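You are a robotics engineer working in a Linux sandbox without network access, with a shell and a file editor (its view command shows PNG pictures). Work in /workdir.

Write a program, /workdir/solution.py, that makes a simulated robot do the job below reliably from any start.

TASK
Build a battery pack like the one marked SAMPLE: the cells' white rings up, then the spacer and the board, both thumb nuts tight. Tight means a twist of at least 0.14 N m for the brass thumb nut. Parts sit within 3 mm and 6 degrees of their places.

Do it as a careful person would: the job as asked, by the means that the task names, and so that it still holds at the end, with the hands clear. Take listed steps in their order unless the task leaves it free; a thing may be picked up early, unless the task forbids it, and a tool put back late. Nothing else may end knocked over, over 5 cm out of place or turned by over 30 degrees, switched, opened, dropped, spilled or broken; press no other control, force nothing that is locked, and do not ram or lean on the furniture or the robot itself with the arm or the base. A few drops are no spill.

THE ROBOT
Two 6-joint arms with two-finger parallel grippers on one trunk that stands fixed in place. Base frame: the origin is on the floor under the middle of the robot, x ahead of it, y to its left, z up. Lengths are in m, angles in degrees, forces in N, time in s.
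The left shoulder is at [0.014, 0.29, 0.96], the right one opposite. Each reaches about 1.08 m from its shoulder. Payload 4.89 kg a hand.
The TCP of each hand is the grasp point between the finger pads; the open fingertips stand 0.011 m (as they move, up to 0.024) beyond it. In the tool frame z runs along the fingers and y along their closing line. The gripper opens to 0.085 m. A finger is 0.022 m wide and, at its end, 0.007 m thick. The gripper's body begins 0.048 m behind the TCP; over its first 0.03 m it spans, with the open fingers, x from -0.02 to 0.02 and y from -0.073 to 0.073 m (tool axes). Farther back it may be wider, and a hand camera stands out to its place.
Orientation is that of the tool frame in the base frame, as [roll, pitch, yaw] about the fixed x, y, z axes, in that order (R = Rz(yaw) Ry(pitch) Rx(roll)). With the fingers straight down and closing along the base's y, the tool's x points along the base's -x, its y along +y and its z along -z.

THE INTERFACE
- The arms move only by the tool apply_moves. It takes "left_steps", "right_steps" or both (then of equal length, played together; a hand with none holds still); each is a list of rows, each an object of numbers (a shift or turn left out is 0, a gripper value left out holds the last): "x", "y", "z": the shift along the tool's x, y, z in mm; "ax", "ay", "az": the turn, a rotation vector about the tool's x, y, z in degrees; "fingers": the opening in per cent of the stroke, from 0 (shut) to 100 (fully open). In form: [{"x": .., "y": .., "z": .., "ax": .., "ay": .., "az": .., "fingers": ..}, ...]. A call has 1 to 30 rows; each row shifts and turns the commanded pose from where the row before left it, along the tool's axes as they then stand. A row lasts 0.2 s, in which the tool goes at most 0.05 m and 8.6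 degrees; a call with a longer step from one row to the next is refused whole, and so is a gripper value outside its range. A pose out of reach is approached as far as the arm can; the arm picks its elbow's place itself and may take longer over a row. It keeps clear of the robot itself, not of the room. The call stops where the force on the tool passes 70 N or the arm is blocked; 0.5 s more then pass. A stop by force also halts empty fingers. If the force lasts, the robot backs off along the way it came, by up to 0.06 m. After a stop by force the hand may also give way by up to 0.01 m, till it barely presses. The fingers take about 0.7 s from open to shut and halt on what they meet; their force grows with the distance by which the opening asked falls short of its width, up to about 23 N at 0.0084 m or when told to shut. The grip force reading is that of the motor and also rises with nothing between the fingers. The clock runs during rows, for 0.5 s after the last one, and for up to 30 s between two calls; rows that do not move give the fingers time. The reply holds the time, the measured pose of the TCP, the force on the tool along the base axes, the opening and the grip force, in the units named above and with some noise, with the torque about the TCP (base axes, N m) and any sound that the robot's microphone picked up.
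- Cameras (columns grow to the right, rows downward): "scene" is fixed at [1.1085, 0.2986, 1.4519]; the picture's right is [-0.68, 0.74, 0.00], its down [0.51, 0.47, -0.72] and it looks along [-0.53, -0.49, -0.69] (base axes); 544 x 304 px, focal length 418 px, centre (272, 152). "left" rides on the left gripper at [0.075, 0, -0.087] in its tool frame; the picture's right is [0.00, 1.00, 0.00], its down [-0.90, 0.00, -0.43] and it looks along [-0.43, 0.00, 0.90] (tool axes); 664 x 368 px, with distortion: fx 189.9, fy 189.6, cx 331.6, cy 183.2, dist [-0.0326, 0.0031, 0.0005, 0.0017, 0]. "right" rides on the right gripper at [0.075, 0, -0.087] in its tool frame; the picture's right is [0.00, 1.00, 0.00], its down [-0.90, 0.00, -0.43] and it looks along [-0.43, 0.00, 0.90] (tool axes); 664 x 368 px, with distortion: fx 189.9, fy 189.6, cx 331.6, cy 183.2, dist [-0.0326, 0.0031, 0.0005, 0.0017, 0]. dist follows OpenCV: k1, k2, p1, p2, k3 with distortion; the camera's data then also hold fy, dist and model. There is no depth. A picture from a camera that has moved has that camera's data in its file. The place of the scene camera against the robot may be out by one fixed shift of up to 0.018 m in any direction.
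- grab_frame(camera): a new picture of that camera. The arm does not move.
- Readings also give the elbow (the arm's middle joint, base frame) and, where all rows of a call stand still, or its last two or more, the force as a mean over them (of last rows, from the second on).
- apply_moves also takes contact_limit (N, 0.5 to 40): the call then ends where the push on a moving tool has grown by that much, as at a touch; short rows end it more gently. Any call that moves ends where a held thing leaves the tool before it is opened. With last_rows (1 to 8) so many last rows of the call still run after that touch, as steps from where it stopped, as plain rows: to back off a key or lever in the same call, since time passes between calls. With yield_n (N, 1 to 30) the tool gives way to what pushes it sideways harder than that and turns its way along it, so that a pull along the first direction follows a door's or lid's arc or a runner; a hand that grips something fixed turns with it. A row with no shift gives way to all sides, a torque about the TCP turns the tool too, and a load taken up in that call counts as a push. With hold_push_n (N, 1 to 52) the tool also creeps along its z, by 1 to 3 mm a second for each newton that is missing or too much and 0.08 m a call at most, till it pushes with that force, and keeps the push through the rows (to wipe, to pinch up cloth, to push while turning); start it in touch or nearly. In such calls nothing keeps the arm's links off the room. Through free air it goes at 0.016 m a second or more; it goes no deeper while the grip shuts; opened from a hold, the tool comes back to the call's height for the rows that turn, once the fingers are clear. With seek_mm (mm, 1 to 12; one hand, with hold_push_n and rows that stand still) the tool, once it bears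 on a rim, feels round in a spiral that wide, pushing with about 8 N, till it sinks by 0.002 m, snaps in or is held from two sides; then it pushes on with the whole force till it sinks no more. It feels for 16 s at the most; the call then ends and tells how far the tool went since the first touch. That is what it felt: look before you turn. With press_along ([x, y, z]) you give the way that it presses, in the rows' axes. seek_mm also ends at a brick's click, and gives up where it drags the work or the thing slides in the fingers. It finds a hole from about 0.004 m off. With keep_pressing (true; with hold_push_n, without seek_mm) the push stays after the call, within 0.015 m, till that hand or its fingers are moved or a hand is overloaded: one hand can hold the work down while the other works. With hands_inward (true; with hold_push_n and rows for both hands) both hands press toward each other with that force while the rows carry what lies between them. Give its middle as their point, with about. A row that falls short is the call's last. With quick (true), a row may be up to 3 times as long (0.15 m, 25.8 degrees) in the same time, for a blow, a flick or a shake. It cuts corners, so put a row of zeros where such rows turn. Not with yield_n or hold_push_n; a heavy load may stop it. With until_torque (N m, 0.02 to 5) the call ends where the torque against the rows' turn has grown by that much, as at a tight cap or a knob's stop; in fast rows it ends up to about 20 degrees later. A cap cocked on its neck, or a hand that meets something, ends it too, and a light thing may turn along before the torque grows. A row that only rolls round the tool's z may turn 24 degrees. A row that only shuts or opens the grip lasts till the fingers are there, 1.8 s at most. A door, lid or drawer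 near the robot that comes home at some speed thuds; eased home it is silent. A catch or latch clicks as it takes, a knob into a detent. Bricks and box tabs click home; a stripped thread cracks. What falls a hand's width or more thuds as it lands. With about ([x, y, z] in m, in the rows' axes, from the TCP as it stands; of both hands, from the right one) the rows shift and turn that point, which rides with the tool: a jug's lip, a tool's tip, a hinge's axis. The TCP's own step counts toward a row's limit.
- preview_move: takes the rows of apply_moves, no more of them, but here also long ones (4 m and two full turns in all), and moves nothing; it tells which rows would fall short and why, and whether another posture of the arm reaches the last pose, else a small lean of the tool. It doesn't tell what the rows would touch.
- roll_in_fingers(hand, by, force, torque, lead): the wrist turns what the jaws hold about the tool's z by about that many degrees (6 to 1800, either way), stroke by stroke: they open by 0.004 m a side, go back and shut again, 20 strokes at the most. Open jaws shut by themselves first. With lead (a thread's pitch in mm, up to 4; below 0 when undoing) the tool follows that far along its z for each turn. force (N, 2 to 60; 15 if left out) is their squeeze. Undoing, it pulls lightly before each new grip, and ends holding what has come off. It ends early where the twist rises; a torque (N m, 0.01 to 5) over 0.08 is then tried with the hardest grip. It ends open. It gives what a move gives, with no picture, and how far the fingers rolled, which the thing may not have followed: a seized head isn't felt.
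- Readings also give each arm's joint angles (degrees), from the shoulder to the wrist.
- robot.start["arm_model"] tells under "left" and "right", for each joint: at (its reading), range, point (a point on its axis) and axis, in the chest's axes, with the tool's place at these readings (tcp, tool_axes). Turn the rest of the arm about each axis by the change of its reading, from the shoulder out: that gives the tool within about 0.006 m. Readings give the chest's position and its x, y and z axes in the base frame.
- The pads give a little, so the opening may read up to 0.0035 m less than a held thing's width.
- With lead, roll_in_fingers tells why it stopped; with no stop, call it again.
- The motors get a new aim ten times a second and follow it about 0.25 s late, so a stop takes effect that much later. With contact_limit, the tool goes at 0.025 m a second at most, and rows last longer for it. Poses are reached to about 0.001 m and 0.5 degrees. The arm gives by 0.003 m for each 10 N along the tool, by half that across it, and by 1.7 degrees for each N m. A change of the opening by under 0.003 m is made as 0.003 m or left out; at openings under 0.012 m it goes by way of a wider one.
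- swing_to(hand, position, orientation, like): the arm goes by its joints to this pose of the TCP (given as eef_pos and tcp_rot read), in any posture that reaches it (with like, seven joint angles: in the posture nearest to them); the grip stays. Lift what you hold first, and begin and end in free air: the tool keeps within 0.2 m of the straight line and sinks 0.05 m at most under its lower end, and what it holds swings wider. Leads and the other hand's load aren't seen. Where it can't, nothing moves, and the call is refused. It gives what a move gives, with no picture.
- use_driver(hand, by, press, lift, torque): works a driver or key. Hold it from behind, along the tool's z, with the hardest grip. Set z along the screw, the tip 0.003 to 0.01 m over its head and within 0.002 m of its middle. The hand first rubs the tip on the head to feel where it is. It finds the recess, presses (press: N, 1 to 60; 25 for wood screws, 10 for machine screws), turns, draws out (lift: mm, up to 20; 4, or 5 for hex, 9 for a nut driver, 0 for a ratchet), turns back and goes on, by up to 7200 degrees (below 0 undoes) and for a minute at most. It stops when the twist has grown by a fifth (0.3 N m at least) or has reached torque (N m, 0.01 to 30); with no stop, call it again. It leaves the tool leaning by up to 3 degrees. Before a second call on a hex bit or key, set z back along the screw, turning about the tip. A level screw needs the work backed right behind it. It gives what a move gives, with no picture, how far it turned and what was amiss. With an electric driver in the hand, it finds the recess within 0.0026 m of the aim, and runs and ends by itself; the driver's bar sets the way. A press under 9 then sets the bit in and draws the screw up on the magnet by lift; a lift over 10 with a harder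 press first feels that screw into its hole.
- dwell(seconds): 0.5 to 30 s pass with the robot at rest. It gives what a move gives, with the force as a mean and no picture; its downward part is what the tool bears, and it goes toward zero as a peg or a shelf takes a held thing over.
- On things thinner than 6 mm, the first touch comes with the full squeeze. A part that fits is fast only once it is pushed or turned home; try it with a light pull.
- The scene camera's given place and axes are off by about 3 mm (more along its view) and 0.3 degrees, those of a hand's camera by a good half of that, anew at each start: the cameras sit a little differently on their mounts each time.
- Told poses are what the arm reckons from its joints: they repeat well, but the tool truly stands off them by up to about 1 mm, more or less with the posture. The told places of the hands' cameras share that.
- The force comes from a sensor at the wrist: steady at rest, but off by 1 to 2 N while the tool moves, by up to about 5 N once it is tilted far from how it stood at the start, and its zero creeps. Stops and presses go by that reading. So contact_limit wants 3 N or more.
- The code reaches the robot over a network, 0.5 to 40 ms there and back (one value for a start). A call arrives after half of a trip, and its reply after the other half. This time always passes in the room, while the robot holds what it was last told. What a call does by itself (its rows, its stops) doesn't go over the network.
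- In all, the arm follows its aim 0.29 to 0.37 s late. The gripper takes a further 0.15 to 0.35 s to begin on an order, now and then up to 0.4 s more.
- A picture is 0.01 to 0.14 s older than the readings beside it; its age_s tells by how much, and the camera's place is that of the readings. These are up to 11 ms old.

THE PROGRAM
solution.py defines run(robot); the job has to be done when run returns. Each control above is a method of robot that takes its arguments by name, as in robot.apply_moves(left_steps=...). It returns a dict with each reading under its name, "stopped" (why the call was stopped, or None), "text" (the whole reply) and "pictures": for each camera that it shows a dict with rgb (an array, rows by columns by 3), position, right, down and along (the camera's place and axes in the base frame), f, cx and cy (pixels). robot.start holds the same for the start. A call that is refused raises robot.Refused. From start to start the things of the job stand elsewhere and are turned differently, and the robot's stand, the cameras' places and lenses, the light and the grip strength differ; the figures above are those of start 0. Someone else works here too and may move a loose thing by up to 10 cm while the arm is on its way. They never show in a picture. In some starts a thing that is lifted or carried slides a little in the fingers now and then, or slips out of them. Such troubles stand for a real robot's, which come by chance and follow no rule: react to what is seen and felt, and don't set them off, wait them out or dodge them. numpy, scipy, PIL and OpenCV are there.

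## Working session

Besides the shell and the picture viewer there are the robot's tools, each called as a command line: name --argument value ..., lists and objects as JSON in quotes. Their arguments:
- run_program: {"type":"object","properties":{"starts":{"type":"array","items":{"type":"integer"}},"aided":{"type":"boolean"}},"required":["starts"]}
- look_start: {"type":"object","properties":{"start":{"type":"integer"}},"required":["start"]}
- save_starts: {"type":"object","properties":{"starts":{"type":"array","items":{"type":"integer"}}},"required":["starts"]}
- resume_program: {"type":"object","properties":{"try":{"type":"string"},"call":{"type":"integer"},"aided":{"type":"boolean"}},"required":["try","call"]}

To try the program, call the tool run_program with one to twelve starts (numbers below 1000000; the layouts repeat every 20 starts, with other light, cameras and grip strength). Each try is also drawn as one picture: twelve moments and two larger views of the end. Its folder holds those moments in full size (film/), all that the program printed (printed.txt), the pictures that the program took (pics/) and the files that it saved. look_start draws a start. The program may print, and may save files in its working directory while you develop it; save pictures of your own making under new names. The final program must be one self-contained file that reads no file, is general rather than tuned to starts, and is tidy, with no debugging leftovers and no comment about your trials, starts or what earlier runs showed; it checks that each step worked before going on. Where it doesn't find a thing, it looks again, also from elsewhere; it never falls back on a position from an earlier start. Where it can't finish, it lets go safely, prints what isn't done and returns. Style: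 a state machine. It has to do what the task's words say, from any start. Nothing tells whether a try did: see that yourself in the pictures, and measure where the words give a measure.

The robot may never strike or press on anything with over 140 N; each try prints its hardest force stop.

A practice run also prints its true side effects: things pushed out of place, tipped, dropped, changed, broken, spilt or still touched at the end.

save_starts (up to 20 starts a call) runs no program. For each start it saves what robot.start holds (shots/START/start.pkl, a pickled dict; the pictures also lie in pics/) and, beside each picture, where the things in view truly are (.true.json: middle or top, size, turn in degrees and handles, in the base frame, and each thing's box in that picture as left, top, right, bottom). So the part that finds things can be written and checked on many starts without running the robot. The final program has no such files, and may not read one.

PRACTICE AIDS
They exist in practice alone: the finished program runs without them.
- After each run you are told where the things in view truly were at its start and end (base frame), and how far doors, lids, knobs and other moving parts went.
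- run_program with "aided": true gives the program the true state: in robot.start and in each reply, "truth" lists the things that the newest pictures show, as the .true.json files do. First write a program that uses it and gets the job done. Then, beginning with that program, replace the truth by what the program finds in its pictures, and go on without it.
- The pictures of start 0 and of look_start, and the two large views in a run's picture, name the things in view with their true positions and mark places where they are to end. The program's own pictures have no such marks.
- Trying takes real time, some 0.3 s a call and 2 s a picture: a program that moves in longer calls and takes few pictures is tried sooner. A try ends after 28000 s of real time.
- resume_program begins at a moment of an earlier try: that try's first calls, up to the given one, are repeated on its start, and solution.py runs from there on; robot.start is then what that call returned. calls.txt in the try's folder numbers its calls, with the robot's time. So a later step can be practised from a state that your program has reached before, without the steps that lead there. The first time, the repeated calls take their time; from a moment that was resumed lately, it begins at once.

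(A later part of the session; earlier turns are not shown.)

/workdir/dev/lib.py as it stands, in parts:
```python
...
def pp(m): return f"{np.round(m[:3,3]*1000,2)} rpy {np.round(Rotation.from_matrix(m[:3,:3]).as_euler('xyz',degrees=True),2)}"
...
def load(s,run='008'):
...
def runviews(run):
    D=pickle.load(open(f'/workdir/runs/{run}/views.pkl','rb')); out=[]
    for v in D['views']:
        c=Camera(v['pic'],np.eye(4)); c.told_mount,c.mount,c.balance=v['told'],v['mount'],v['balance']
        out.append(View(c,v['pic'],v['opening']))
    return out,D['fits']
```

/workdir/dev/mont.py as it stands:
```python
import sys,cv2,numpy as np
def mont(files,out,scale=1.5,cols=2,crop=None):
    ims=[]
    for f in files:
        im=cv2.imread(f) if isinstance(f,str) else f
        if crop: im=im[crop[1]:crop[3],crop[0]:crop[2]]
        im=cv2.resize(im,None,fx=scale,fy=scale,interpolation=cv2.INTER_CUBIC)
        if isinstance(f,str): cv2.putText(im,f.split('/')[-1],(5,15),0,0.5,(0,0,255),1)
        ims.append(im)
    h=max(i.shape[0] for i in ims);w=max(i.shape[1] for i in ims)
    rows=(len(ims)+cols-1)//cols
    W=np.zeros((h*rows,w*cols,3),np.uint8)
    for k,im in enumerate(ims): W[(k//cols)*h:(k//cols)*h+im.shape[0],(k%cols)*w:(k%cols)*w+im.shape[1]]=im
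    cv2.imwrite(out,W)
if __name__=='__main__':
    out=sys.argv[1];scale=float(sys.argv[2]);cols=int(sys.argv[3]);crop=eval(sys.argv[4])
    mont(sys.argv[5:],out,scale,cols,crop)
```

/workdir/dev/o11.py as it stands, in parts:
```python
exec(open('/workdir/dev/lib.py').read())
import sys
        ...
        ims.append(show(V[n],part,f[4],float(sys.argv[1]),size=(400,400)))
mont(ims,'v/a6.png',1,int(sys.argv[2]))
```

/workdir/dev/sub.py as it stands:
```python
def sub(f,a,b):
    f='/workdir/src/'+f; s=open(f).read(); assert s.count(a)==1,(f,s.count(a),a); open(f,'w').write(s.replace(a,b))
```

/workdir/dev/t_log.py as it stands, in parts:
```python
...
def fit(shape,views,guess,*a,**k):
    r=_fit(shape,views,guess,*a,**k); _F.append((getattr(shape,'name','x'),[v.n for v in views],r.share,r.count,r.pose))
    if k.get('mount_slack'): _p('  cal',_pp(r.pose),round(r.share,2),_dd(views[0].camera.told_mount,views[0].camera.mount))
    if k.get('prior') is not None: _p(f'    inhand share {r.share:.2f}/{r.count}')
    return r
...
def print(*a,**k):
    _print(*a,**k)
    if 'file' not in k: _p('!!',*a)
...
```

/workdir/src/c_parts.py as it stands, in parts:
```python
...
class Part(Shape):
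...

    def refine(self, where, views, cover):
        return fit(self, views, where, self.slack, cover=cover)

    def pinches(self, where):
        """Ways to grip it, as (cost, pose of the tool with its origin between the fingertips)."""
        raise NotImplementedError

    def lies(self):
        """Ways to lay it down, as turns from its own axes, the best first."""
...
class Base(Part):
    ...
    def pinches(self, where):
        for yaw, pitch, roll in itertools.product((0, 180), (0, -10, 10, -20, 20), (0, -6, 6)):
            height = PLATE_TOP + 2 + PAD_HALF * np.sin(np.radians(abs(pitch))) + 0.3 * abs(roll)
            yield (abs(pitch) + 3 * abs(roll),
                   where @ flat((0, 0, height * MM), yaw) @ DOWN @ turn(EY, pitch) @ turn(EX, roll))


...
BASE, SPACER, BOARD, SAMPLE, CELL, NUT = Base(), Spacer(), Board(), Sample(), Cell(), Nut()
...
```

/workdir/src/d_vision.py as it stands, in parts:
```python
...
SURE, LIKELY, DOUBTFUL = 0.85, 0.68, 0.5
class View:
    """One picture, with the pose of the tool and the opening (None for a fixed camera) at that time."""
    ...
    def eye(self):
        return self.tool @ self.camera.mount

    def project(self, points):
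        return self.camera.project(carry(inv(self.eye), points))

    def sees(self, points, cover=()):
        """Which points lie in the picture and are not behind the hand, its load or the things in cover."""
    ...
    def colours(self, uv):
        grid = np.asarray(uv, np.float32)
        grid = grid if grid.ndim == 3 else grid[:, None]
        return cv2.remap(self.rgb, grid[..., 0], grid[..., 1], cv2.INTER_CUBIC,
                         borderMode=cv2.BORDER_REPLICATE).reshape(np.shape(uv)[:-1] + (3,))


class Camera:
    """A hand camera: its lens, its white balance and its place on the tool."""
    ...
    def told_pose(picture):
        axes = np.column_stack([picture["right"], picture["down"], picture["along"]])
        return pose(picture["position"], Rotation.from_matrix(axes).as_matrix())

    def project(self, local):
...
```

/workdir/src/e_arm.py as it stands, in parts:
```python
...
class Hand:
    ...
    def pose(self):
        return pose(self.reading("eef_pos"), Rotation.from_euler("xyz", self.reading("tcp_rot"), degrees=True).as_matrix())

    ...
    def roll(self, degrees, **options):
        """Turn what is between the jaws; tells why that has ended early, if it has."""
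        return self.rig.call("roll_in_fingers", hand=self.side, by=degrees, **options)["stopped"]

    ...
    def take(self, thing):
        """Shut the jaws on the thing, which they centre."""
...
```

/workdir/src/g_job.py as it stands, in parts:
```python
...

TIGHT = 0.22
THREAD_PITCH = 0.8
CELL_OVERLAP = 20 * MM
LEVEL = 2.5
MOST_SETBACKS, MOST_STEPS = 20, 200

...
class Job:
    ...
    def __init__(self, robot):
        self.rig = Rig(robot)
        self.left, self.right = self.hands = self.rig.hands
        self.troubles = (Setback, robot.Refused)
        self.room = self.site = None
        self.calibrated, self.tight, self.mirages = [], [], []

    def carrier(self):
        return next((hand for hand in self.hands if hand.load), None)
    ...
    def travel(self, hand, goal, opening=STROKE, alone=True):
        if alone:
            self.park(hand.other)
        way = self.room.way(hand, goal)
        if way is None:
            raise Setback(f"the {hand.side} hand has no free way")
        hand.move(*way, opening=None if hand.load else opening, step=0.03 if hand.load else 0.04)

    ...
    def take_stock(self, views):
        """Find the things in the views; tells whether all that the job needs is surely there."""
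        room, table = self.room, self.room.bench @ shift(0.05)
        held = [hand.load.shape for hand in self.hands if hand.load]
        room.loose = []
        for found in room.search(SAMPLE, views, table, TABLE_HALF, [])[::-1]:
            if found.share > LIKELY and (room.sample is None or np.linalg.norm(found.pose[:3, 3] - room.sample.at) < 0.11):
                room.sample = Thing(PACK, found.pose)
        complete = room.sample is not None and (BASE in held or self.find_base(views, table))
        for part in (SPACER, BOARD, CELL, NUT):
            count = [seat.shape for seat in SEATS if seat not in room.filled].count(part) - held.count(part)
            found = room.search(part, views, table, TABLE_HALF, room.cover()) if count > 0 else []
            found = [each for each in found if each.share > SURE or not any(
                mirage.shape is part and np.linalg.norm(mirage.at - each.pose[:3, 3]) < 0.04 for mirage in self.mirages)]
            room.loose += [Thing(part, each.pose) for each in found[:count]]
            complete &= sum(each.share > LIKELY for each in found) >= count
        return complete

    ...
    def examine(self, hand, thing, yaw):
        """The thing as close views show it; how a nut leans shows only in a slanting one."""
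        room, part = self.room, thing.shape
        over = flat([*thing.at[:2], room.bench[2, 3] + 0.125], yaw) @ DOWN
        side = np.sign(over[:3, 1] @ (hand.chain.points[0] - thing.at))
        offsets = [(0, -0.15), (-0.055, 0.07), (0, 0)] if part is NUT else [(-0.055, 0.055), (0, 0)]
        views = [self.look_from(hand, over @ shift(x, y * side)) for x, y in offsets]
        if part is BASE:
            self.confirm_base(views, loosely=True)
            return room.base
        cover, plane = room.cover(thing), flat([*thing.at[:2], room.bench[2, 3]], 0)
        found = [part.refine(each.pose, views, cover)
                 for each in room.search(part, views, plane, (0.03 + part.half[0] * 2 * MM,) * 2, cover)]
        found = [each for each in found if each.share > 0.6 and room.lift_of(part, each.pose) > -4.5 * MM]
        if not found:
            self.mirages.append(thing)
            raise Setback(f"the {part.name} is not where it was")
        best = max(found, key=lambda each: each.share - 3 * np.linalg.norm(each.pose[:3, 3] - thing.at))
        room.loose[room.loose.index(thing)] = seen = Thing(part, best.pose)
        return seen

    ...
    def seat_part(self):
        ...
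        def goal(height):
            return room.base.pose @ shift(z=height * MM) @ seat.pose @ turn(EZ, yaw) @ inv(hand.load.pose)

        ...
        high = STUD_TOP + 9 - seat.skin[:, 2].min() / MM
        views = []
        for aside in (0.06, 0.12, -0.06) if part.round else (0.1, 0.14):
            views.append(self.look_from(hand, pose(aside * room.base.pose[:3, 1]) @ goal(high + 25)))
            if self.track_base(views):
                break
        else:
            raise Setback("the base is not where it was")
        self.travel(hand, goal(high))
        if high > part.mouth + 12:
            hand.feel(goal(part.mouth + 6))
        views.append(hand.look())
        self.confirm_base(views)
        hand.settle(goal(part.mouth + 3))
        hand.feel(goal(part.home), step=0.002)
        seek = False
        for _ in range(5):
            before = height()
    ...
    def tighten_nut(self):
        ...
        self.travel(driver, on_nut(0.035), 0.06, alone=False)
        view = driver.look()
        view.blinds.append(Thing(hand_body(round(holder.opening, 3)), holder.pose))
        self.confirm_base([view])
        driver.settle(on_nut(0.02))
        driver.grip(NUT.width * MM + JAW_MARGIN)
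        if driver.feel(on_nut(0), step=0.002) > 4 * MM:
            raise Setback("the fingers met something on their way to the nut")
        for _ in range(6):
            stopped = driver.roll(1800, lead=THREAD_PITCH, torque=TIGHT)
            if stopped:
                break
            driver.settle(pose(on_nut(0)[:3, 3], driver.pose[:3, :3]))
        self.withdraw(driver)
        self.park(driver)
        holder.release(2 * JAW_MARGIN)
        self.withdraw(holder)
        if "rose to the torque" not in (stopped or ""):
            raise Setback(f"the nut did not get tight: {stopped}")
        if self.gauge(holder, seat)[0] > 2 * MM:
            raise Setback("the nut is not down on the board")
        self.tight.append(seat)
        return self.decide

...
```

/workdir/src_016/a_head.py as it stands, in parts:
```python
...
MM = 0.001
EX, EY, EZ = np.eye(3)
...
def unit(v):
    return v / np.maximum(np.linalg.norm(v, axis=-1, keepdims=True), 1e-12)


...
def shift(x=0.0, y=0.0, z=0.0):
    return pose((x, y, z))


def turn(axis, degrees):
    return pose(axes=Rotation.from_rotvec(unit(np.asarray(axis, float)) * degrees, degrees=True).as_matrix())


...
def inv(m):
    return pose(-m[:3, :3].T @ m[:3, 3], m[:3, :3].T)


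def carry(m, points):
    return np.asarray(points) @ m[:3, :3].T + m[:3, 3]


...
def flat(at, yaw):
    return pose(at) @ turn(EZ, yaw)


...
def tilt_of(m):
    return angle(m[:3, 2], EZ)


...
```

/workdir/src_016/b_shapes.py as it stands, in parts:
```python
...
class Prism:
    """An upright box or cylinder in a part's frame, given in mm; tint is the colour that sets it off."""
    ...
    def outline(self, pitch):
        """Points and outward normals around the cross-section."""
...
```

```bash
cd /workdir; for s in 6 7 9 14; do echo "-- $s"; grep -E "CHECK|roll|!!|~~|put_back" runs/021_start$s/log.txt | cut -c1-200; done
```

```text
-- 6
  roll None rolled 1040.0 strokes 7 pos [0.6025, -0.1504, 0.8476] F [-0.4, -1.1, 0.5] [0.1, 0.2, 0.8]
  roll None rolled 900.0 strokes 6 pos [0.6026, -0.1505, 0.848] F [-0.5, -1.5, 1.1] [0.4, 1.0, 0.3]
  roll the twist at the wrist rose to the torque asked for rolled 181.0 strokes 4 pos [0.6032, -0.1503, 0.8505] F [0.7, 0.0, 2.1] [0.5, 1.1, -0.4]
  roll None rolled 1080.0 strokes 7 pos [0.6045, -0.0263, 0.8469] F [-0.4, -0.9, 0.2] [1.6, 1.1, -0.6]
  roll None rolled 900.0 strokes 6 pos [0.6038, -0.0264, 0.8491] F [0.6, -0.7, -0.6] [2.3, 1.4, -0.2]
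  roll the twist at the wrist rose to the torque asked for rolled 181.0 strokes 4 pos [0.604, -0.0258, 0.8491] F [0.0, 0.1, -0.1] [1.6, 0.5, 0.2]
CHECK before [([0.605, -0.027, 0.826], {'yaw': 29.0}), ([0.602, -0.15, 0.827], {'yaw': -18.0})]
  roll the twist at the wrist rose to the torque asked for rolled 35.0 strokes 2 pos [0.602, -0.1499, 0.8496] F [-0.1, -0.7, -1.8] [0.8, 0.4, 0.2]
  roll the twist at the wrist rose to the torque asked for rolled 0.0 strokes 2 pos [0.603, -0.0255, 0.849] F [0.4, -0.2, 0.2] [2.2, 0.3, -0.6]
CHECK after [([0.604, -0.026, 0.826], {'yaw': 27.0}), ([0.601, -0.15, 0.826], {'yaw': -64.0})]
!! The pack is built and both nuts are tight.
-- 7
!! Setback in seat_part: the nut has left the left hand
!! Setback in fetch_part: the left hand has missed the nut
!! Setback in seat_part: the nut does not sit in its place
!! Setback in fetch_part: the nut is not where it was
!! Setback in fetch_part: the nut is not where it was
!! Setback in fetch_part: no nut is to be seen
!! Setback in fetch_part: no nut is to be seen
  roll None rolled 1040.0 strokes 7 pos [0.6796, -0.1891, 0.8456] F [-3.5, -0.7, 2.3] [0.0, 0.9, -0.3]
  roll None rolled 900.0 strokes 6 pos [0.6807, -0.1896, 0.8453] F [-3.4, -0.5, 2.1] [0.3, 1.1, -0.4]
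  roll the twist at the wrist rose to the torque asked for rolled 238.0 strokes 4 pos [0.6797, -0.1894, 0.8486] F [-3.5, -0.3, 2.4] [1.0, 0.4, -1.0]
  roll None rolled 1080.0 strokes 7 pos [0.6848, -0.0653, 0.8456] F [-0.9, 0.4, -1.3] [-0.2, 0.1, 0.3]
  roll None rolled 900.0 strokes 6 pos [0.685, -0.0658, 0.8471] F [-0.8, 0.4, -1.3] [-0.8, 0.9, 0.1]
  roll None rolled 900.0 strokes 6 pos [0.6839, -0.0653, 0.8487] F [-1.2, 0.4, -1.2] [-0.2, 1.2, 0.3]
  roll None rolled 900.0 strokes 6 pos [0.6852, -0.0656, 0.8478] F [-1.1, 0.7, -1.4] [-0.1, 1.0, 0.4]
  roll None rolled 900.0 strokes 6 pos [0.6855, -0.0656, 0.8466] F [-1.7, 0.9, -1.7] [-0.5, 0.0, 0.1]
  roll None rolled 900.0 strokes 6 pos [0.6854, -0.0652, 0.8486] F [-1.8, 1.3, -1.7] [-0.2, 1.4, 0.8]
!! Setback in tighten_nut: the nut did not get tight: None
!! Not done. Still to be put in: nothing. Nuts not tight: 1.
-- 9
== put_back t=602.4 cpu=78 call=361
!! Setback in put_back: the nut has left the left hand
  roll None rolled 1020.0 strokes 7 pos [0.6943, -0.1219, 0.8502] F [-0.2, 1.5, -0.1] [-0.9, -1.0, -0.1]
  roll None rolled 900.0 strokes 6 pos [0.6928, -0.1229, 0.8489] F [0.9, 0.9, 0.0] [-0.7, -0.8, -0.4]
  roll the twist at the wrist rose to the torque asked for rolled 202.0 strokes 4 pos [0.6928, -0.1232, 0.8498] F [1.0, 0.8, -0.6] [-0.8, -0.3, 0.0]
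  roll None rolled 1050.0 strokes 7 pos [0.7369, -0.0068, 0.846] F [-0.1, 0.2, -0.1] [-1.5, -1.9, 2.3]
  roll None rolled 900.0 strokes 6 pos [0.7369, -0.0069, 0.8461] F [0.1, 0.4, -0.2] [-1.7, -1.6, 1.7]
  roll the twist at the wrist rose to the torque asked for rolled 203.0 strokes 4 pos [0.7367, -0.0068, 0.8483] F [0.2, 0.3, -0.5] [-1.2, -1.6, 2.1]
CHECK before [([0.736, -0.007, 0.827], {'yaw': 72.0}), ([0.693, -0.123, 0.827], {'yaw': 102.0})]
  roll the twist at the wrist rose to the torque asked for rolled 46.0 strokes 2 pos [0.693, -0.1237, 0.849] F [1.0, 0.6, 2.9] [-1.1, -0.3, -0.2]
  roll the twist at the wrist rose to the torque asked for rolled 1.0 strokes 2 pos [0.7332, -0.0057, 0.8494] F [0.4, -0.3, 0.4] [-2.3, -2.6, 2.0]
CHECK after [([0.735, -0.007, 0.827], {'yaw': 78.0}), ([0.691, -0.123, 0.826], {'yaw': 43.0})]
!! The pack is built and both nuts are tight.
-- 14
  roll None rolled 1030.0 strokes 7 pos [0.7482, -0.0787, 0.8474] F [-0.9, -1.4, 0.5] [0.7, -0.1, 0.7]
  roll None rolled 910.0 strokes 6 pos [0.7467, -0.0791, 0.8487] F [-0.9, -1.3, 0.6] [0.8, 0.8, 0.1]
  roll the twist at the wrist rose to the torque asked for rolled 240.0 strokes 4 pos [0.7473, -0.0792, 0.8499] F [-0.2, -2.0, 0.7] [0.7, -0.4, 0.0]
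  roll None rolled 1070.0 strokes 7 pos [0.7475, 0.0447, 0.847] F [-0.2, -0.5, 0.4] [-0.5, 0.8, -0.1]
  roll None rolled 900.0 strokes 6 pos [0.7472, 0.0447, 0.8479] F [0.1, -0.8, 0.2] [0.6, 1.4, 0.0]
  roll the twist at the wrist rose to the torque asked for rolled 182.0 strokes 4 pos [0.7473, 0.0449, 0.8483] F [-0.2, -0.9, 0.2] [0.9, 0.8, 0.2]
CHECK before [([0.747, 0.045, 0.827], {'yaw': -118.0}), ([0.747, -0.079, 0.826], {'yaw': 52.0})]
  roll the twist at the wrist rose to the torque asked for rolled 0.0 strokes 2 pos [0.7477, -0.0789, 0.849] F [0.1, -1.9, 0.7] [0.3, 0.0, 0.7]
  roll the twist at the wrist rose to the torque asked for rolled 1.0 strokes 2 pos [0.746, 0.0453, 0.849] F [0.6, -0.8, 1.1] [0.4, 0.3, 0.6]
CHECK after [([0.748, 0.045, 0.827], {'yaw': -118.0}), ([0.748, -0.079, 0.826], {'yaw': 39.0})]
!! The pack is built and both nuts are tight.
```

```bash
cd /workdir && n=$(grep -n '!!' runs/021_start7/log.txt | head -1 | cut -d: -f1); sed -n "$((n-12)),\$p" runs/021_start7/log.txt | grep -vE "^  look #[0-9]+ (left|right)$|search sample|inhand" | cut -c1-175 | awk 'NR<=72'
```

```text
== fetch_part t=622.4 cpu=55 call=370
  search nut views [72, 73, 74] [([691, 222, 746], 1.0)]
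  examine nut [693.1, 222.2, 744.9] rpy [0.0, 0.0, 0.0] moved [2.6, -4.3, -1.2] best [(0.85, 4), (0.85, 4), (0.84, 10), (0.83, 7)]
  feel left left [-0.0, 0.0, 1.5, -0.1, 0.2, -0.2] F [0.2, 0.7, 0.6] 
  feel left left [0.1, -0.4, 0.5, -0.2, 0.3, 0.2] F [0.1, 0.9, 0.2] 
  take left nut w=0.0208 held [-0.2, 0.0, 21.5] rpy [180.0, 0.3, 180.0] tool [692.9, 221.8, 766.4] rpy [179.8, -0.3, 164.8]
  look #75 left nut held [-0.7, 0.0, 22.2] rpy [180.0, 0.7, 180.0] d [0.6, 0.0, -0.7, -0.0, -0.4, -0.0]
== seat_part t=651.9 cpu=58 call=388
!! Setback in seat_part: the nut has left the left hand
== recover t=653.5 cpu=58 call=389
== survey t=656.9 cpu=58 call=392
  base True [681.4, -127.4, 747.1] rpy [0.0, 0.0, 87.8] d [-0.6, 0.8, 1.1, 0.0, 0.0, -1.4] share 0.96/206
  search nut views [76, 77] [([675, 228, 748], 0.92), ([547, -370, 759], 0.72), ([550, -338, 759], 0.67), ([549, -318, 759], 0.63)]
== fetch_part t=665.5 cpu=75 call=399
  search nut views [78, 79, 80] [([677, 233, 746], 0.97)]
  examine nut [677.4, 232.4, 743.0] rpy [0.0, 0.0, 0.0] moved [1.9, 4.2, -5.1] best [(0.97, 172), (0.95, 6)]
  feel left left [-0.3, 0.3, 1.1, -0.1, -0.0, 0.0] F [0.1, 0.7, 0.0] 
  feel left left [0.3, -0.4, 0.6, -0.1, -0.0, 0.0] F [0.4, 0.6, 0.0] 
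!! Setback in fetch_part: the left hand has missed the nut
== recover t=710.2 cpu=77 call=419
== survey t=714.2 cpu=77 call=422
  base True [681.5, -127.3, 747.1] rpy [0.0, 0.0, 87.9] d [0.1, -0.1, 0.0, -0.0, 0.0, 0.1] share 0.94/201
  search nut views [81, 82] [([739, 211, 751], 1.0), ([547, -370, 759], 0.74), ([549, -318, 759], 0.71), ([549, -337, 759], 0.7)]
== fetch_part t=723.3 cpu=92 call=429
  search nut views [83, 84, 85] [([745, 217, 746], 1.0)]
  examine nut [744.9, 219.8, 743.7] rpy [0.0, 0.0, 0.0] moved [5.6, 8.6, -7.4] best [(0.79, 171), (0.78, 171), (0.76, 6), (0.76, 6)]
  feel left left [0.0, -0.1, 0.3, 0.1, 0.0, -0.0] F [0.1, 0.8, -0.2] 
  feel left left [-0.1, -0.2, -1.0, 0.1, 0.0, -0.0] F [0.3, 1.1, 0.0] 
  take left nut w=0.0215 held [-0.0, 0.0, 23.1] rpy [180.0, 0.2, 180.0] tool [745.0, 219.7, 766.8] rpy [179.6, -0.2, -150.0]
  look #86 left nut held [0.9, -0.0, 24.7] rpy [180.0, -4.3, -180.0] d [-0.9, -0.0, -1.6, -0.0, 4.5, 0.0]
== seat_part t=767.4 cpu=96 call=447
  look #87 left nut held [1.6, -0.5, 23.9] rpy [-180.0, 2.2, 180.0] d [-0.8, -0.5, 0.7, 0.0, -6.5, -0.0]
  base True [683.5, -127.3, 745.9] rpy [-0.0, -0.0, 89.2] d [0.1, -2.1, -1.3, -0.0, -0.0, 1.3] share 1.00/99
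  look #88 left nut held [1.1, -0.2, 24.2] rpy [180.0, -5.2, 180.0] d [0.5, 0.3, -0.4, -0.0, 7.4, 0.0]
  base True [682.6, -127.1, 746.8] rpy [0.0, -0.0, 89.1] d [0.2, 1.0, 1.0, 0.0, -0.0, -0.1] share 1.00/190
  feel left left [0.3, -0.1, -0.3, -0.1, -0.4, -0.3] F [-1.2, 1.2, 0.2] 
  press (5, 3) {} moved [1.1, -0.0, 7.5, 0.0, 0.0, 0.0] F [-1.0, 1.5, 4.8] None
  press (5, 3) {} moved [-0.1, 0.0, 0.0, 0.0, 0.0, 0.0] F [-0.6, 1.3, 4.3] None
  base True [683.4, -127.3, 745.4] rpy [-0.0, -0.0, 89.0] d [-0.2, -0.8, -1.5, -0.0, 0.0, -0.1] share 0.99/103
  gauge ['nut'] [-3.5] shares [(1.0, 44), (0.48, 44)]
!! Setback in seat_part: the nut does not sit in its place
== recover t=796.1 cpu=98 call=467
== survey t=798.2 cpu=98 call=469
  base True [681.3, -127.1, 746.9] rpy [0.0, 0.0, 88.4] d [0.2, 2.1, 1.5, 0.0, 0.0, -0.6] share 1.00/216
  search nut views [90, 91] [([547, -370, 759], 0.74), ([549, -337, 759], 0.66), ([549, -318, 759], 0.65)]
== fetch_part t=807.0 cpu=111 call=476
  search nut views [92, 93, 94] [([543, -384, 760], 0.79), ([548, -345, 759], 0.77), ([547, -324, 759], 0.68)]
!! Setback in fetch_part: the nut is not where it was
== recover t=833.3 cpu=136 call=486
== survey t=860.3 cpu=136 call=488
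  base True [681.1, -127.3, 747.4] rpy [0.0, 0.0, 87.9] d [-0.2, 0.2, 0.5, 0.0, 0.0, -0.5] share 0.91/193
  search nut views [95, 96] [([547, -383, 759], 0.73), ([549, -318, 759], 0.71), ([549, -366, 759], 0.69), ([547, -344, 759], 0.69)]
== fetch_part t=870.1 cpu=148 call=495
  search nut views [97, 98, 99] [([541, -357, 759], 0.78), ([544, -339, 760], 0.75), ([548, -322, 759], 0.65)]
!! Setback in fetch_part: the nut is not where it was
== recover t=894.9 cpu=171 call=505
== survey t=919.1 cpu=171 call=507
  base True [681.4, -127.0, 747.3] rpy [0.0, 0.0, 88.0] d [0.3, -0.3, -0.1, 0.0, -0.0, 0.1] share 0.96/206
  search nut views [100, 101] [([547, -344, 759], 0.73), ([549, -318, 759], 0.71), ([547, -383, 759], 0.65), ([550, -366, 759], 0.64)]
  base True [682.2, -126.5, 745.8] rpy [-0.0, 0.0, 89.3] d [0.6, -0.8, -1.5, -0.0, -0.0, 1.3] share 0.97/100
  gauge ['nut'] [-3.1] shares [(0.93, 42), (0.46, 40)]
  base True [679.8, -127.0, 747.3] rpy [-0.0, 0.0, 89.2] d [-0.6, 2.4, 1.5, -0.0, -0.0, -0.1] share 0.71/356
  search nut views [100, 101, 103, 104] [([554, -315, 760], 0.8), ([551, -385, 759], 0.74), ([547, -344, 759], 0.73), ([550, -366, 759], 0.64)]
  base True [679.9, -126.8, 747.7] rpy [0.0, -0.0, 89.2] d [0.2, -0.0, 0.4, 0.0, -0.0, -0.0] share 0.79/536
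  search nut views [100, 101, 103, 104, 105, 106] [([554, -315, 760], 0.8), ([551, -385, 759], 0.74), ([547, -344, 759], 0.73), ([548, -364, 759], 0.71)]
  base True [682.2, -127.0, 747.3] rpy [-0.0, -0.0, 89.0] d [-0.1, -2.4, -0.4, -0.0, 0.0, -0.2] share 0.81/786
  search nut views [100, 101, 103, 104, 105, 106, 107, 108] [([554, -315, 760], 0.8), ([551, -385, 759], 0.74), ([547, -344, 759], 0.73), ([548, -364, 759], 0.71)]
  base True [682.3, -127.1, 747.3] rpy [-0.0, 0.0, 89.0] d [-0.1, -0.1, -0.0, -0.0, 0.0, 0.1] share 0.76/917
  search nut views [100, 101, 103, 104, 105, 106, 107, 108, 109, 110] [([554, -315, 760], 0.8), ([551, -385, 759], 0.74), ([547, -344, 759], 0.73), ([548, -364, 759], 0.71)]
  base True [681.4, -127.3, 747.2] rpy [0.0, 0.0, 87.7] d [-0.2, 0.9, -0.2, 0.0, 0.0, -1.3] share 0.78/1118
  search nut views [100, 101, 103, 104, 105, 106, 107, 108, 109, 110, 111, 112] [([554, -315, 760], 0.8), ([551, -385, 759], 0.74), ([547, -344, 759], 0.73), ([548, -364, 759]
== fetch_part t=1117.0 cpu=382 call=557
```

```bash
cd /workdir && cat > dev/o13.py <<'E'
exec(open('/workdir/dev/lib.py').read())
ims=[]
V,F=runviews('021_start7')
def crop(n,scale):
    f=max([f for f in F if f[0]=='nut' and n in f[1] and (f[4][1,3]>0.1 or n>85)],key=lambda f:(len(f[1]),f[2])); c=V[n].project(f[4][:3,3])
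    im=V[n].pic['rgb'][...,::-1]; r=int(100/scale); x,y=np.round(c).astype(int)
    im=cv2.resize(np.ascontiguousarray(im[y-r:y+r,x-r:x+r]),(200,200),interpolation=cv2.INTER_CUBIC); cv2.putText(im,f'#{n}',(3,14),0,.5,(0,0,255),1); return im
for row in ((72,73,74,75,75),(78,79,80,89,89),(83,84,85,86,88)):
    ims+= [crop(n,6 if n not in(75,86,88) else 4) for n in row]
mont(ims,'v/a6.png',1,5)
E
python3 dev/o13.py
```

```text
Traceback (most recent call last):
  File "/workdir/dev/o13.py", line 9, in <module>
    ims+= [crop(n,6 if n not in(75,86,88) else 4) for n in row]
           ~~~~^^^^^^^^^^^^^^^^^^^^^^^^^^^^^^^^^^
  File "/workdir/dev/o13.py", line 6, in crop
    im=V[n].pic['rgb'][...,::-1]; r=int(100/scale); x,y=np.round(c).astype(int)
       ^^^^^^^^
AttributeError: 'View' object has no attribute 'pic'
```

View /workdir/v/a6.png

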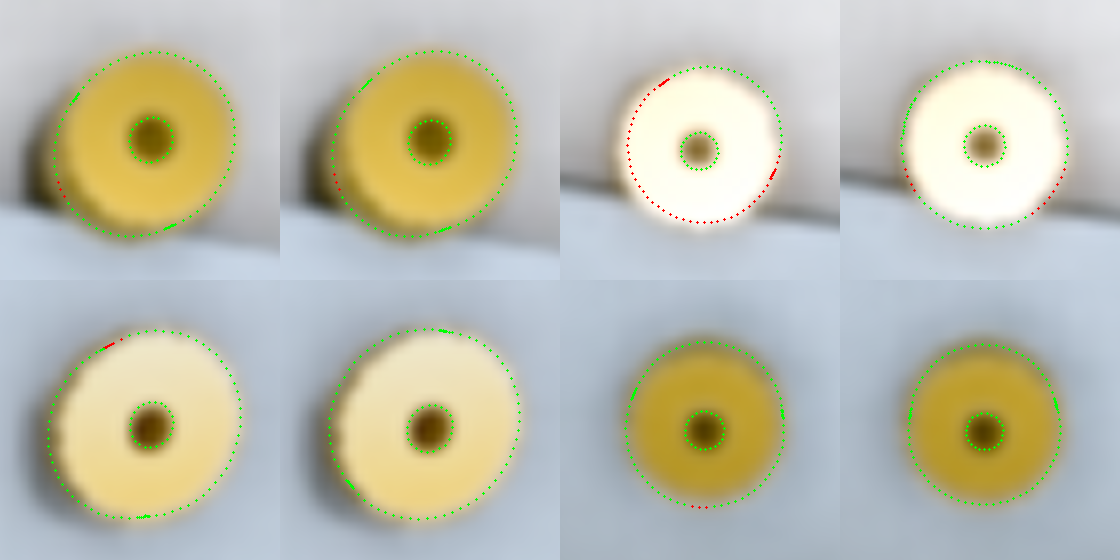

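```bash
cd /workdir && sed -i "s/im=V\[n\].pic\['rgb'\]\[...,::-1\];/im=(np.clip(V[n].rgb\/1.3,0,1)[...,::-1]**0.7*255).astype(np.uint8);/" dev/o13.py && python3 dev/o13.py
```

```text
(no output)
```

View /workdir/v/a6.png

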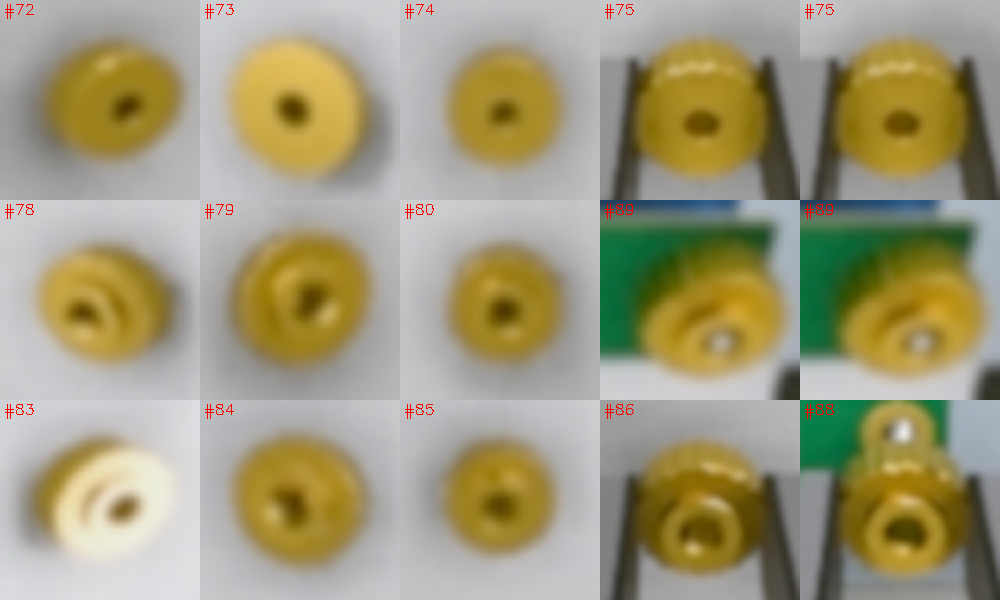

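```bash
cd /workdir && cat > dev/o14.py <<'E'
exec(open('/workdir/dev/lib.py').read())
import os,re
def rough(where,view,r0=4.5,r1=8):
    a=np.linspace(0,2*np.pi,24,endpoint=False); xy=np.vstack([np.c_[np.cos(a),np.sin(a)]*r for r in np.linspace(r0,r1,4)])
    c=view.colours(view.project(carry(where,np.c_[xy,np.full(len(xy),6)]*MM)))
    l=c[:,:2].mean(1); A=np.c_[xy,np.ones(len(xy))]; res=l-A@np.linalg.lstsq(A,l,rcond=None)[0]
    return res.std()/l.mean()
E1=[];H=[]
for run in sorted(os.listdir('runs')):
    if run[:3] not in('015','016','019','020','021'): continue
    D=pickle.load(open(f'runs/{run}/views.pkl','rb')); F=D['fits']; cache={}
    def V(n):
        if n not in cache:
            v=D['views'][n]; c=Camera(v['pic'],np.eye(4)); c.told_mount,c.mount,c.balance=v['told'],v['mount'],v['balance']; cache[n]=View(c,v['pic'],v['opening'])
        return cache[n]
    log=open(f'runs/{run}/log.txt').read()
    for m in re.finditer(r"search nut views (\[[\d, ]+\]).*\n  examine nut (\[.*?\]) rpy (\[.*?\])",log):
        ns,at,rpy=map(eval,m.groups())
        if rpy!=[0,0,0]: continue
        f=fit(NUT,[V(n) for n in ns],pose(np.array(at)*MM),(5,5,6,.1,.1,.1))
        E1.append((round(float(np.median([rough(f.pose,V(n)) for n in ns])),3),run,ns[0],[round(float(rough(f.pose,V(n))),3) for n in ns]))
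    for m in re.finditer(r"look #(\d+) \w+ nut held (\[.*?\]) rpy (\[.*?\])",log):
        n,at,rpy=map(eval,m.groups()); w=V(n).tool@pose(np.array(at)*MM,Rotation.from_euler('xyz',rpy,degrees=True).as_matrix())
        if abs(rpy[0])>150 and abs(rpy[1])<20: H.append((round(float(rough(w,V(n))),3),run,n))
for L in (E1,H):
    L.sort(reverse=True); print(len(L),np.percentile([x[0] for x in L],[10,50,75]))
    for x in L[:11]: print('  ',x)
E
python3 dev/o14.py
```

```text
36 [0.0095  0.013   0.01625]
   (0.096, '021_start7', 78, [0.096, 0.097, 0.06])
   (0.065, '021_start7', 83, [0.058, 0.071, 0.065])
   (0.033, '016_start10', 65, [0.024, 0.043])
   (0.023, '021_start7', 65, [0.023, 0.025, 0.016])
   (0.019, '016_start4', 71, [0.012, 0.025])
   (0.018, '019_start30', 37, [0.027, 0.01])
   (0.018, '016_start2', 71, [0.015, 0.022])
   (0.017, '021_start14', 66, [0.014, 0.017, 0.017])
   (0.017, '020_start50', 23, [0.017, 0.01, 0.023])
   (0.016, '021_start9', 59, [0.016, 0.011, 0.02])
   (0.016, '019_start29', 17, [0.012, 0.02])
116 [0.073   0.079   0.08425]
   (0.278, '021_start7', 86)
   (0.269, '021_start7', 87)
   (0.257, '021_start7', 88)
   (0.195, '019_start30', 39)
   (0.188, '016_start10', 70)
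   (0.133, '016_start10', 68)
   (0.129, '015_start14', 74)
   (0.127, '016_start10', 71)
   (0.108, '015_start5', 69)
   (0.106, '015_start5', 67)
   (0.102, '015_start5', 68)
```

```bash
cd /workdir && grep -B9 -A1 '!! Setback' runs/021_start9/log.txt | grep -v "look #[0-9]* left$"| cut -c1-190; cat > /tmp/e1.py <<'E'
import sys,re; sys.path.insert(0,'/workdir/dev')
from sub import sub
s=open('/workdir/src/c_parts.py').read()
a=s.index('    def refine(self, where, views, cover):\n        """The knurled side'); b=s.index('    def pinches(self, where):\n        tilt, middle')
s=s[:a]+'''    def other_way(self, where):
        """The pose with the wheel in the same place and the hub on its other side."""
        return where @ shift(z=sum(self.wheel) * MM) @ turn(EX, 180)

    def hub_down(self, where):
        """The pose with the hub under the wheel. A small tilt shows too poorly to be believed."""
        where = where if where[2, 2] > 0 else self.other_way(where)
        return where if tilt_of(where) > 14 else pose(where[:3, 3])

    def roughness(self, where, view):
        """How unevenly the top face is shaded: it is smooth unless the hub stands on it."""
        ring = Prism(0, 0, 1, 0, 0).outline(MM / 4)[0] / MM
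        spots = np.vstack([np.c_[ring * radius, np.full(len(ring), self.wheel[1])] for radius in np.linspace(4.5, 8, 4)])
        light = view.colours(view.project(carry(where, spots * MM)))[:, :2].mean(1)
        return (light - spots @ np.linalg.lstsq(spots, light, rcond=None)[0]).std() / light.mean()

    def refine(self, where, views, cover):
        found = super().refine(where, views, cover)
        if abs(found.pose[2, 2]) > 0.75:
            found.pose = self.hub_down(found.pose)
        return found

    def study(self, where, views, cover):
        guesses = [where, self.other_way(where)] + self.guesses(pose(where[:3, 3] + self.origin * MM * EZ))
        found = max((fit(self, views, guess, self.slack, (9, 6, 4, 3, 2, 1.5), cover) for guess in guesses),
                    key=lambda each: each.share + 0.02 * abs(each.pose[2, 2]))
        if abs(found.pose[2, 2]) > 0.75:
            found.pose = self.hub_down(found.pose)
            roughness = [self.roughness(found.pose, view) for view in views if view.sees(found.pose[None, :3, 3], cover)[0]]
            if np.median(roughness or [0]) > 0.045:
                found.pose = self.other_way(found.pose)
        return found

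'''+s[b:]
open('/workdir/src/c_parts.py','w').write(s)
sub('c_parts.py','''        return fit(self, views, where, self.slack, cover=cover)

''','''        return fit(self, views, where, self.slack, cover=cover)

    def study(self, where, views, cover):
        """The fit to several close views."""
        return self.refine(where, views, cover)

''')
sub('g_job.py',"found = [part.refine(each.pose, views, cover)","found = [part.study(each.pose, views, cover)")
sub('g_job.py',"complete &= sum(each.share > LIKELY for each in found) >= count","complete &= sum(each.share > (SURE if part is NUT else LIKELY) for each in found) >= count")
sub('g_job.py','''        self.travel(hand, goal(high))
''','''        if part is NUT and NUT.roughness(views[-1].tool @ hand.load.pose, views[-1]) > 0.2:
            return self.put_back
        self.travel(hand, goal(high))
''')
sub('g_job.py','''        for _ in range(6):
            stopped = driver.roll(1800, lead=THREAD_PITCH, torque=TIGHT)
''','''        turned = 0.0
        for _ in range(6):
            stopped = driver.roll(1800, lead=THREAD_PITCH, torque=TIGHT)
            turned += self.rig.readings["fingers rolled"]
''')
sub('g_job.py','''        self.tight.append(seat)
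''','''        self.tightenings += 1
        if turned > SETTLED and self.tightenings < MOST_TIGHTENINGS:
            # Drawing this end of the board down has eased the other nut.
            self.tight.clear()
        self.tight.append(seat)
''')
sub('g_job.py','''        self.calibrated, self.tight, self.mirages = [], [], []
''','''        self.calibrated, self.tight, self.mirages = [], [], []
        self.tightenings = 0
''')
sub('g_job.py','''TIGHT = 0.22
''','''TIGHT = 0.22
SETTLED = 12
''')
sub('g_job.py',"MOST_SETBACKS, MOST_STEPS = 20, 200","MOST_TIGHTENINGS, MOST_SETBACKS, MOST_STEPS = 7, 20, 200")
E
python3 /tmp/e1.py; cat > dev/o15.py <<'E'
exec(open('/workdir/dev/lib.py').read())
import os,re,time
for run in ('021_start7','021_start9','020_start30','021_start6','019_start29'):
    V,F=runviews(run); log=open(f'runs/{run}/log.txt').read()
    for m in re.finditer(r"search nut views (\[[\d, ]+\]).*\n  examine nut (\[.*?\]) rpy (\[.*?\])",log):
        ns,at,rpy=map(eval,m.groups()); t=time.time()
        f=NUT.study(pose(np.array(at)*MM,Rotation.from_euler('xyz',rpy,degrees=True).as_matrix()),[V[n] for n in ns],[])
        print(run,ns,at,'->',np.round(f.pose[:3,3]*1e3,1),round(tilt_of(f.pose)),round(f.share,2),round(time.time()-t,1))
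V,F=runviews('021_start7')
E
python3 dev/o15.py
```

```text
  search nut views [66, 67, 68] [([573, 60, 750], 0.94)]
  examine nut [573.7, 59.9, 749.2] rpy [-54.4, 87.1, 122.2] moved [1.4, -0.7, -0.5] best [(0.88, 88), (0.86, 88), (0.85, 86), (0.59, 87)]
  feel left left [-0.5, 0.2, 0.8, -0.0, -0.2, -0.2] F [-0.5, 0.0, -0.3] 
  feel left left [-0.7, -0.1, -0.0, -0.2, 0.2, 0.3] F [-0.5, 1.1, 0.4] 
  take left nut w=0.022 held [-1.8, 0.0, 20.1] rpy [180.0, -38.1, 180.0] tool [559.4, 60.7, 763.5] rpy [-179.8, -50.2, -3.9]
    inhand share 0.91/62
  look #69 left nut held [-0.7, 0.2, 25.3] rpy [-179.7, -38.7, 180.0] d [2.3, 0.2, -4.8, 0.3, 0.6, -0.0]
== put_back t=602.4 cpu=78 call=361
!! Setback in put_back: the nut has left the left hand
== recover t=611.2 cpu=79 call=363
021_start7 [65, 66, 67] [505.1, 11.4, 745.7] -> [505.1  11.5 745.7] 0 1.0 1.4
021_start7 [72, 73, 74] [693.1, 222.2, 744.9] -> [693.2 222.4 744.9] 0 1.0 1.6
021_start7 [78, 79, 80] [677.4, 232.4, 743.0] -> [677.2 232.5 745.9] 180 1.0 1.7
021_start7 [83, 84, 85] [744.9, 219.8, 743.7] -> [744.9 219.8 746.7] 180 1.0 1.5
021_start9 [59, 60, 61] [587.8, -322.1, 754.7] -> [ 587.8 -322.1  754.7] 0 0.91 1.6
021_start9 [66, 67, 68] [573.7, 59.9, 749.2] -> [573.4  59.9 749.1] 86 0.97 1.5
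021_start9 [72, 73, 74] [598.9, 10.3, 752.0] -> [598.9  10.5 751.9] 0 1.0 1.6
020_start30 [13, 14, 15] [524.9, -57.5, 747.9] -> [524.4 -57.5 747.7] 0 0.97 1.5
020_start30 [18, 19, 20] [563.9, -9.5, 754.3] -> [563.9  -9.5 754.3] 0 1.0 1.6
021_start6 [65, 66, 67] [495.5, -134.9, 754.0] -> [ 495.5 -135.   753.9] 0 1.0 1.6
021_start6 [72, 73, 74] [525.4, 287.2, 745.0] -> [525.5 287.3 745. ] 0 1.0 1.4
019_start29 [13, 14] [576.2, 60.3, 750.6] -> [576.2  60.3 750.6] 90 0.9 1.1
019_start29 [17, 18] [614.7, -4.7, 754.2] -> [614.3  -4.5 754.2] 0 1.0 1.0
```

```bash
cd /workdir && cat > dev/o13.py <<'E'
exec(open('/workdir/dev/lib.py').read())
V,F=runviews('018_start9'); print(pp(V[15].tool)); w=pose((.5736,.0597,.7489)); print(np.round(carry(inv(V[15].tool),w[:3,3])*1e3,1), np.round(carry(inv(V[15].tool),(.576,.060,.7505))*1e3,1))
f=fit(NUT,[V[15]],flat((.5746,.0595,.7472),178)@turn(EY,89),(5,5,5,20,20,.1)); print(pp(f.pose),pp(inv(V[15].tool)@f.pose))
E
python3 dev/o13.py; grep "before take" runs/018_start9/log.txt | head -1; grep -h "take .* nut" runs/019_start29/log.txt | head -1
```

```text
[553.81  61.19 762.19] rpy [-179.62  -49.62   -4.68]
[ 2.7  0.  23.7] [ 5.5 -0.5 24.5]
[574.69  59.54 746.72] rpy [  2.35  88.91 177.9 ] [ 1.78  0.11 25.98] rpy [-179.69  -39.29  179.62]
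  before take [557.5, 60.5, 763.7] rpy [-179.7, -49.7, -4.6] 0.0328 nut in tool [-0.8, -0.4, 21.8] rpy [-179.7, -38.2, 179.7]
  take right nut w=0.022 held [-1.2, 0.0, 20.3] rpy [180.0, -39.6, 180.0] tool [561.4, 60.5, 764.5] rpy [179.9, -50.2, -1.6]
```

```bash
cd /workdir && cat > dev/o13.py <<'E'
exec(open('/workdir/dev/lib.py').read())
import re
for run in ('018_start9','017_start9','019_start29','018_start10'):
    V,F=runviews(run); log=open(f'runs/{run}/log.txt').read()
    for m in re.finditer(r"before take (\[.*?\]) rpy (\[.*?\]).*\n  look #(\d+).*\n(?:  take.*tool (.*)\n)?",log):
        n=int(m.group(3)); print(run,m.group(1),m.group(2),'| view',pp(V[n].tool),'| take',m.group(4),'| view',pp(V[n+1].tool))
E
python3 dev/o13.py
```

```text
018_start9 [557.5, 60.5, 763.7] [-179.7, -49.7, -4.6] | view [553.81  61.19 762.19] rpy [-179.62  -49.62   -4.68] | take [557.4, 60.6, 763.6] rpy [-179.7, -49.7, -4.6] | view [553.79  61.19 762.09] rpy [-179.62  -49.61   -4.67]
018_start9 [609.8, -23.8, 774.7] [179.8, 0.2, 165.1] | view [609.33 -24.03 774.91] rpy [179.76   0.23 165.08] | take [609.8, -23.9, 774.9] rpy [179.8, 0.2, 165.1] | view [609.33 -24.04 775.01] rpy [179.76   0.23 165.08]
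017_start9 [551.6, 60.7, 763.0] [180.0, -50.1, -3.8] | view [547.82  61.37 761.3 ] rpy [-179.95  -49.99   -3.89] | take None | view [547.94  61.37 761.75] rpy [179.99 -50.15  -3.83]
017_start9 [557.4, 61.6, 764.5] [180.0, 48.1, 173.6] | view [556.02  61.64 765.52] rpy [179.93  48.1  173.53] | take [557.4, 61.7, 764.6] rpy [180.0, 48.1, 173.6] | view [556.02  61.65 765.62] rpy [179.93  48.1  173.54]
018_start10 [521.5, -58.0, 771.1] [179.8, 0.0, 165.2] | view [521.24 -58.7  770.93] rpy [1.7983e+02 2.0000e-02 1.6517e+02] | take [521.6, -57.5, 772.0] rpy [179.8, 0.0, 165.2] | view [521.34 -57.97 771.9 ] rpy [1.7979e+02 8.0000e-02 1.6517e+02]
018_start10 [565.0, -9.0, 775.9] [-179.7, 0.4, 164.9] | view [564.38  -9.31 775.68] rpy [-179.73    0.43  164.93] | take [564.9, -9.0, 775.8] rpy [-179.7, 0.4, 164.9] | view [564.38  -9.31 775.58] rpy [-179.73    0.43  164.93]
```

```bash
cd /workdir && cat > dev/o13.py <<'E'
exec(open('/workdir/dev/lib.py').read())
import re
M0=pose((.075,0,-.087),Rotation.from_matrix(np.column_stack([(0,1,0),unit(np.array((-.9,0,-.43))),unit(np.array((-.43,0,.9)))])).as_matrix())
for run in ('018_start9','017_start9','020_start11','020_start50','020_start17'):
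    D=pickle.load(open(f'runs/{run}/views.pkl','rb')); log=open(f'runs/{run}/log.txt').read(); S=[]
    for m in re.finditer(r"before take (\[.*?\]) rpy (\[.*?\]).*\n  look #(\d+) (\w+)",log):
        at,rpy,n=map(eval,m.groups()[:3]); S.append((pose(np.array(at)*MM,Rotation.from_euler('xyz',rpy,degrees=True).as_matrix()),D['views'][n]))
    v=D['views'][1 if m.group(4)=='left' else 2]; S.insert(0,(Camera.told_pose(v['pic'])@inv(v['told']),v))
    print(run)
    for T,v in S:
        C=Camera.told_pose(v['pic']); N=T@M0; e=C[:3,3]-N[:3,3]; r=Rotation.from_matrix(C[:3,:3]@N[:3,:3].T).as_rotvec(degrees=True)
        print('  ',np.round(Rotation.from_matrix(T[:3,:3]).as_euler('xyz',degrees=True)),'world',np.round(e*1e3,1),'tool',np.round(T[:3,:3].T@e*1e3,1),'rot world',np.round(r,2),'tool',np.round(T[:3,:3].T@r,2))
E
python3 dev/o13.py
```

```text
018_start9
   [-180.    0. -180.] world [-1.8  0.  -0.4] tool [1.8 0.  0.4] rot world [-0.02  0.11  0.06] tool [ 0.02  0.11 -0.06]
   [-180.  -50.   -5.] world [-2.1  0.4 -0.4] tool [-1.6 -0.3 -1.4] rot world [ 0.02 -0.03  0.04] tool [ 0.04  0.03 -0.01]
   [180.   0. 165.] world [-2.3  0.2 -0.2] tool [ 2.2 -0.4  0.2] rot world [0.05 0.07 0.04] tool [-0.03  0.08 -0.04]
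017_start9
   [-180.    0. -180.] world [-1.8  0.  -0.4] tool [1.8 0.  0.4] rot world [-0.02  0.11  0.06] tool [ 0.02  0.11 -0.06]
   [180. -50.  -4.] world [-2.1  0.5 -0.5] tool [-1.8 -0.3 -1.3] rot world [0. 0. 0.] tool [ 0. -0. -0.]
   [180.  48. 174.] world [-2.3  0.2 -0.6] tool [ 2.  -0.1 -1.3] rot world [0.01 0.11 0.01] tool [-0.01  0.11 -0.02]
020_start11
   [-180.    0.  180.] world [ 0.2 -2.5 -0.6] tool [-0.2 -2.5  0.6] rot world [0.04 0.03 0.11] tool [-0.04  0.03 -0.11]
020_start50
   [-180.    0. -180.] world [ 2.5  0.3 -0.8] tool [-2.5  0.3  0.8] rot world [0.11 0.1  0.04] tool [-0.11  0.1  -0.04]
020_start17
   [-180.    0. -180.] world [-2.9 -0.1 -0.4] tool [ 2.9 -0.1  0.4] rot world [ 0.04  0.14 -0.03] tool [-0.04  0.14  0.03]
```

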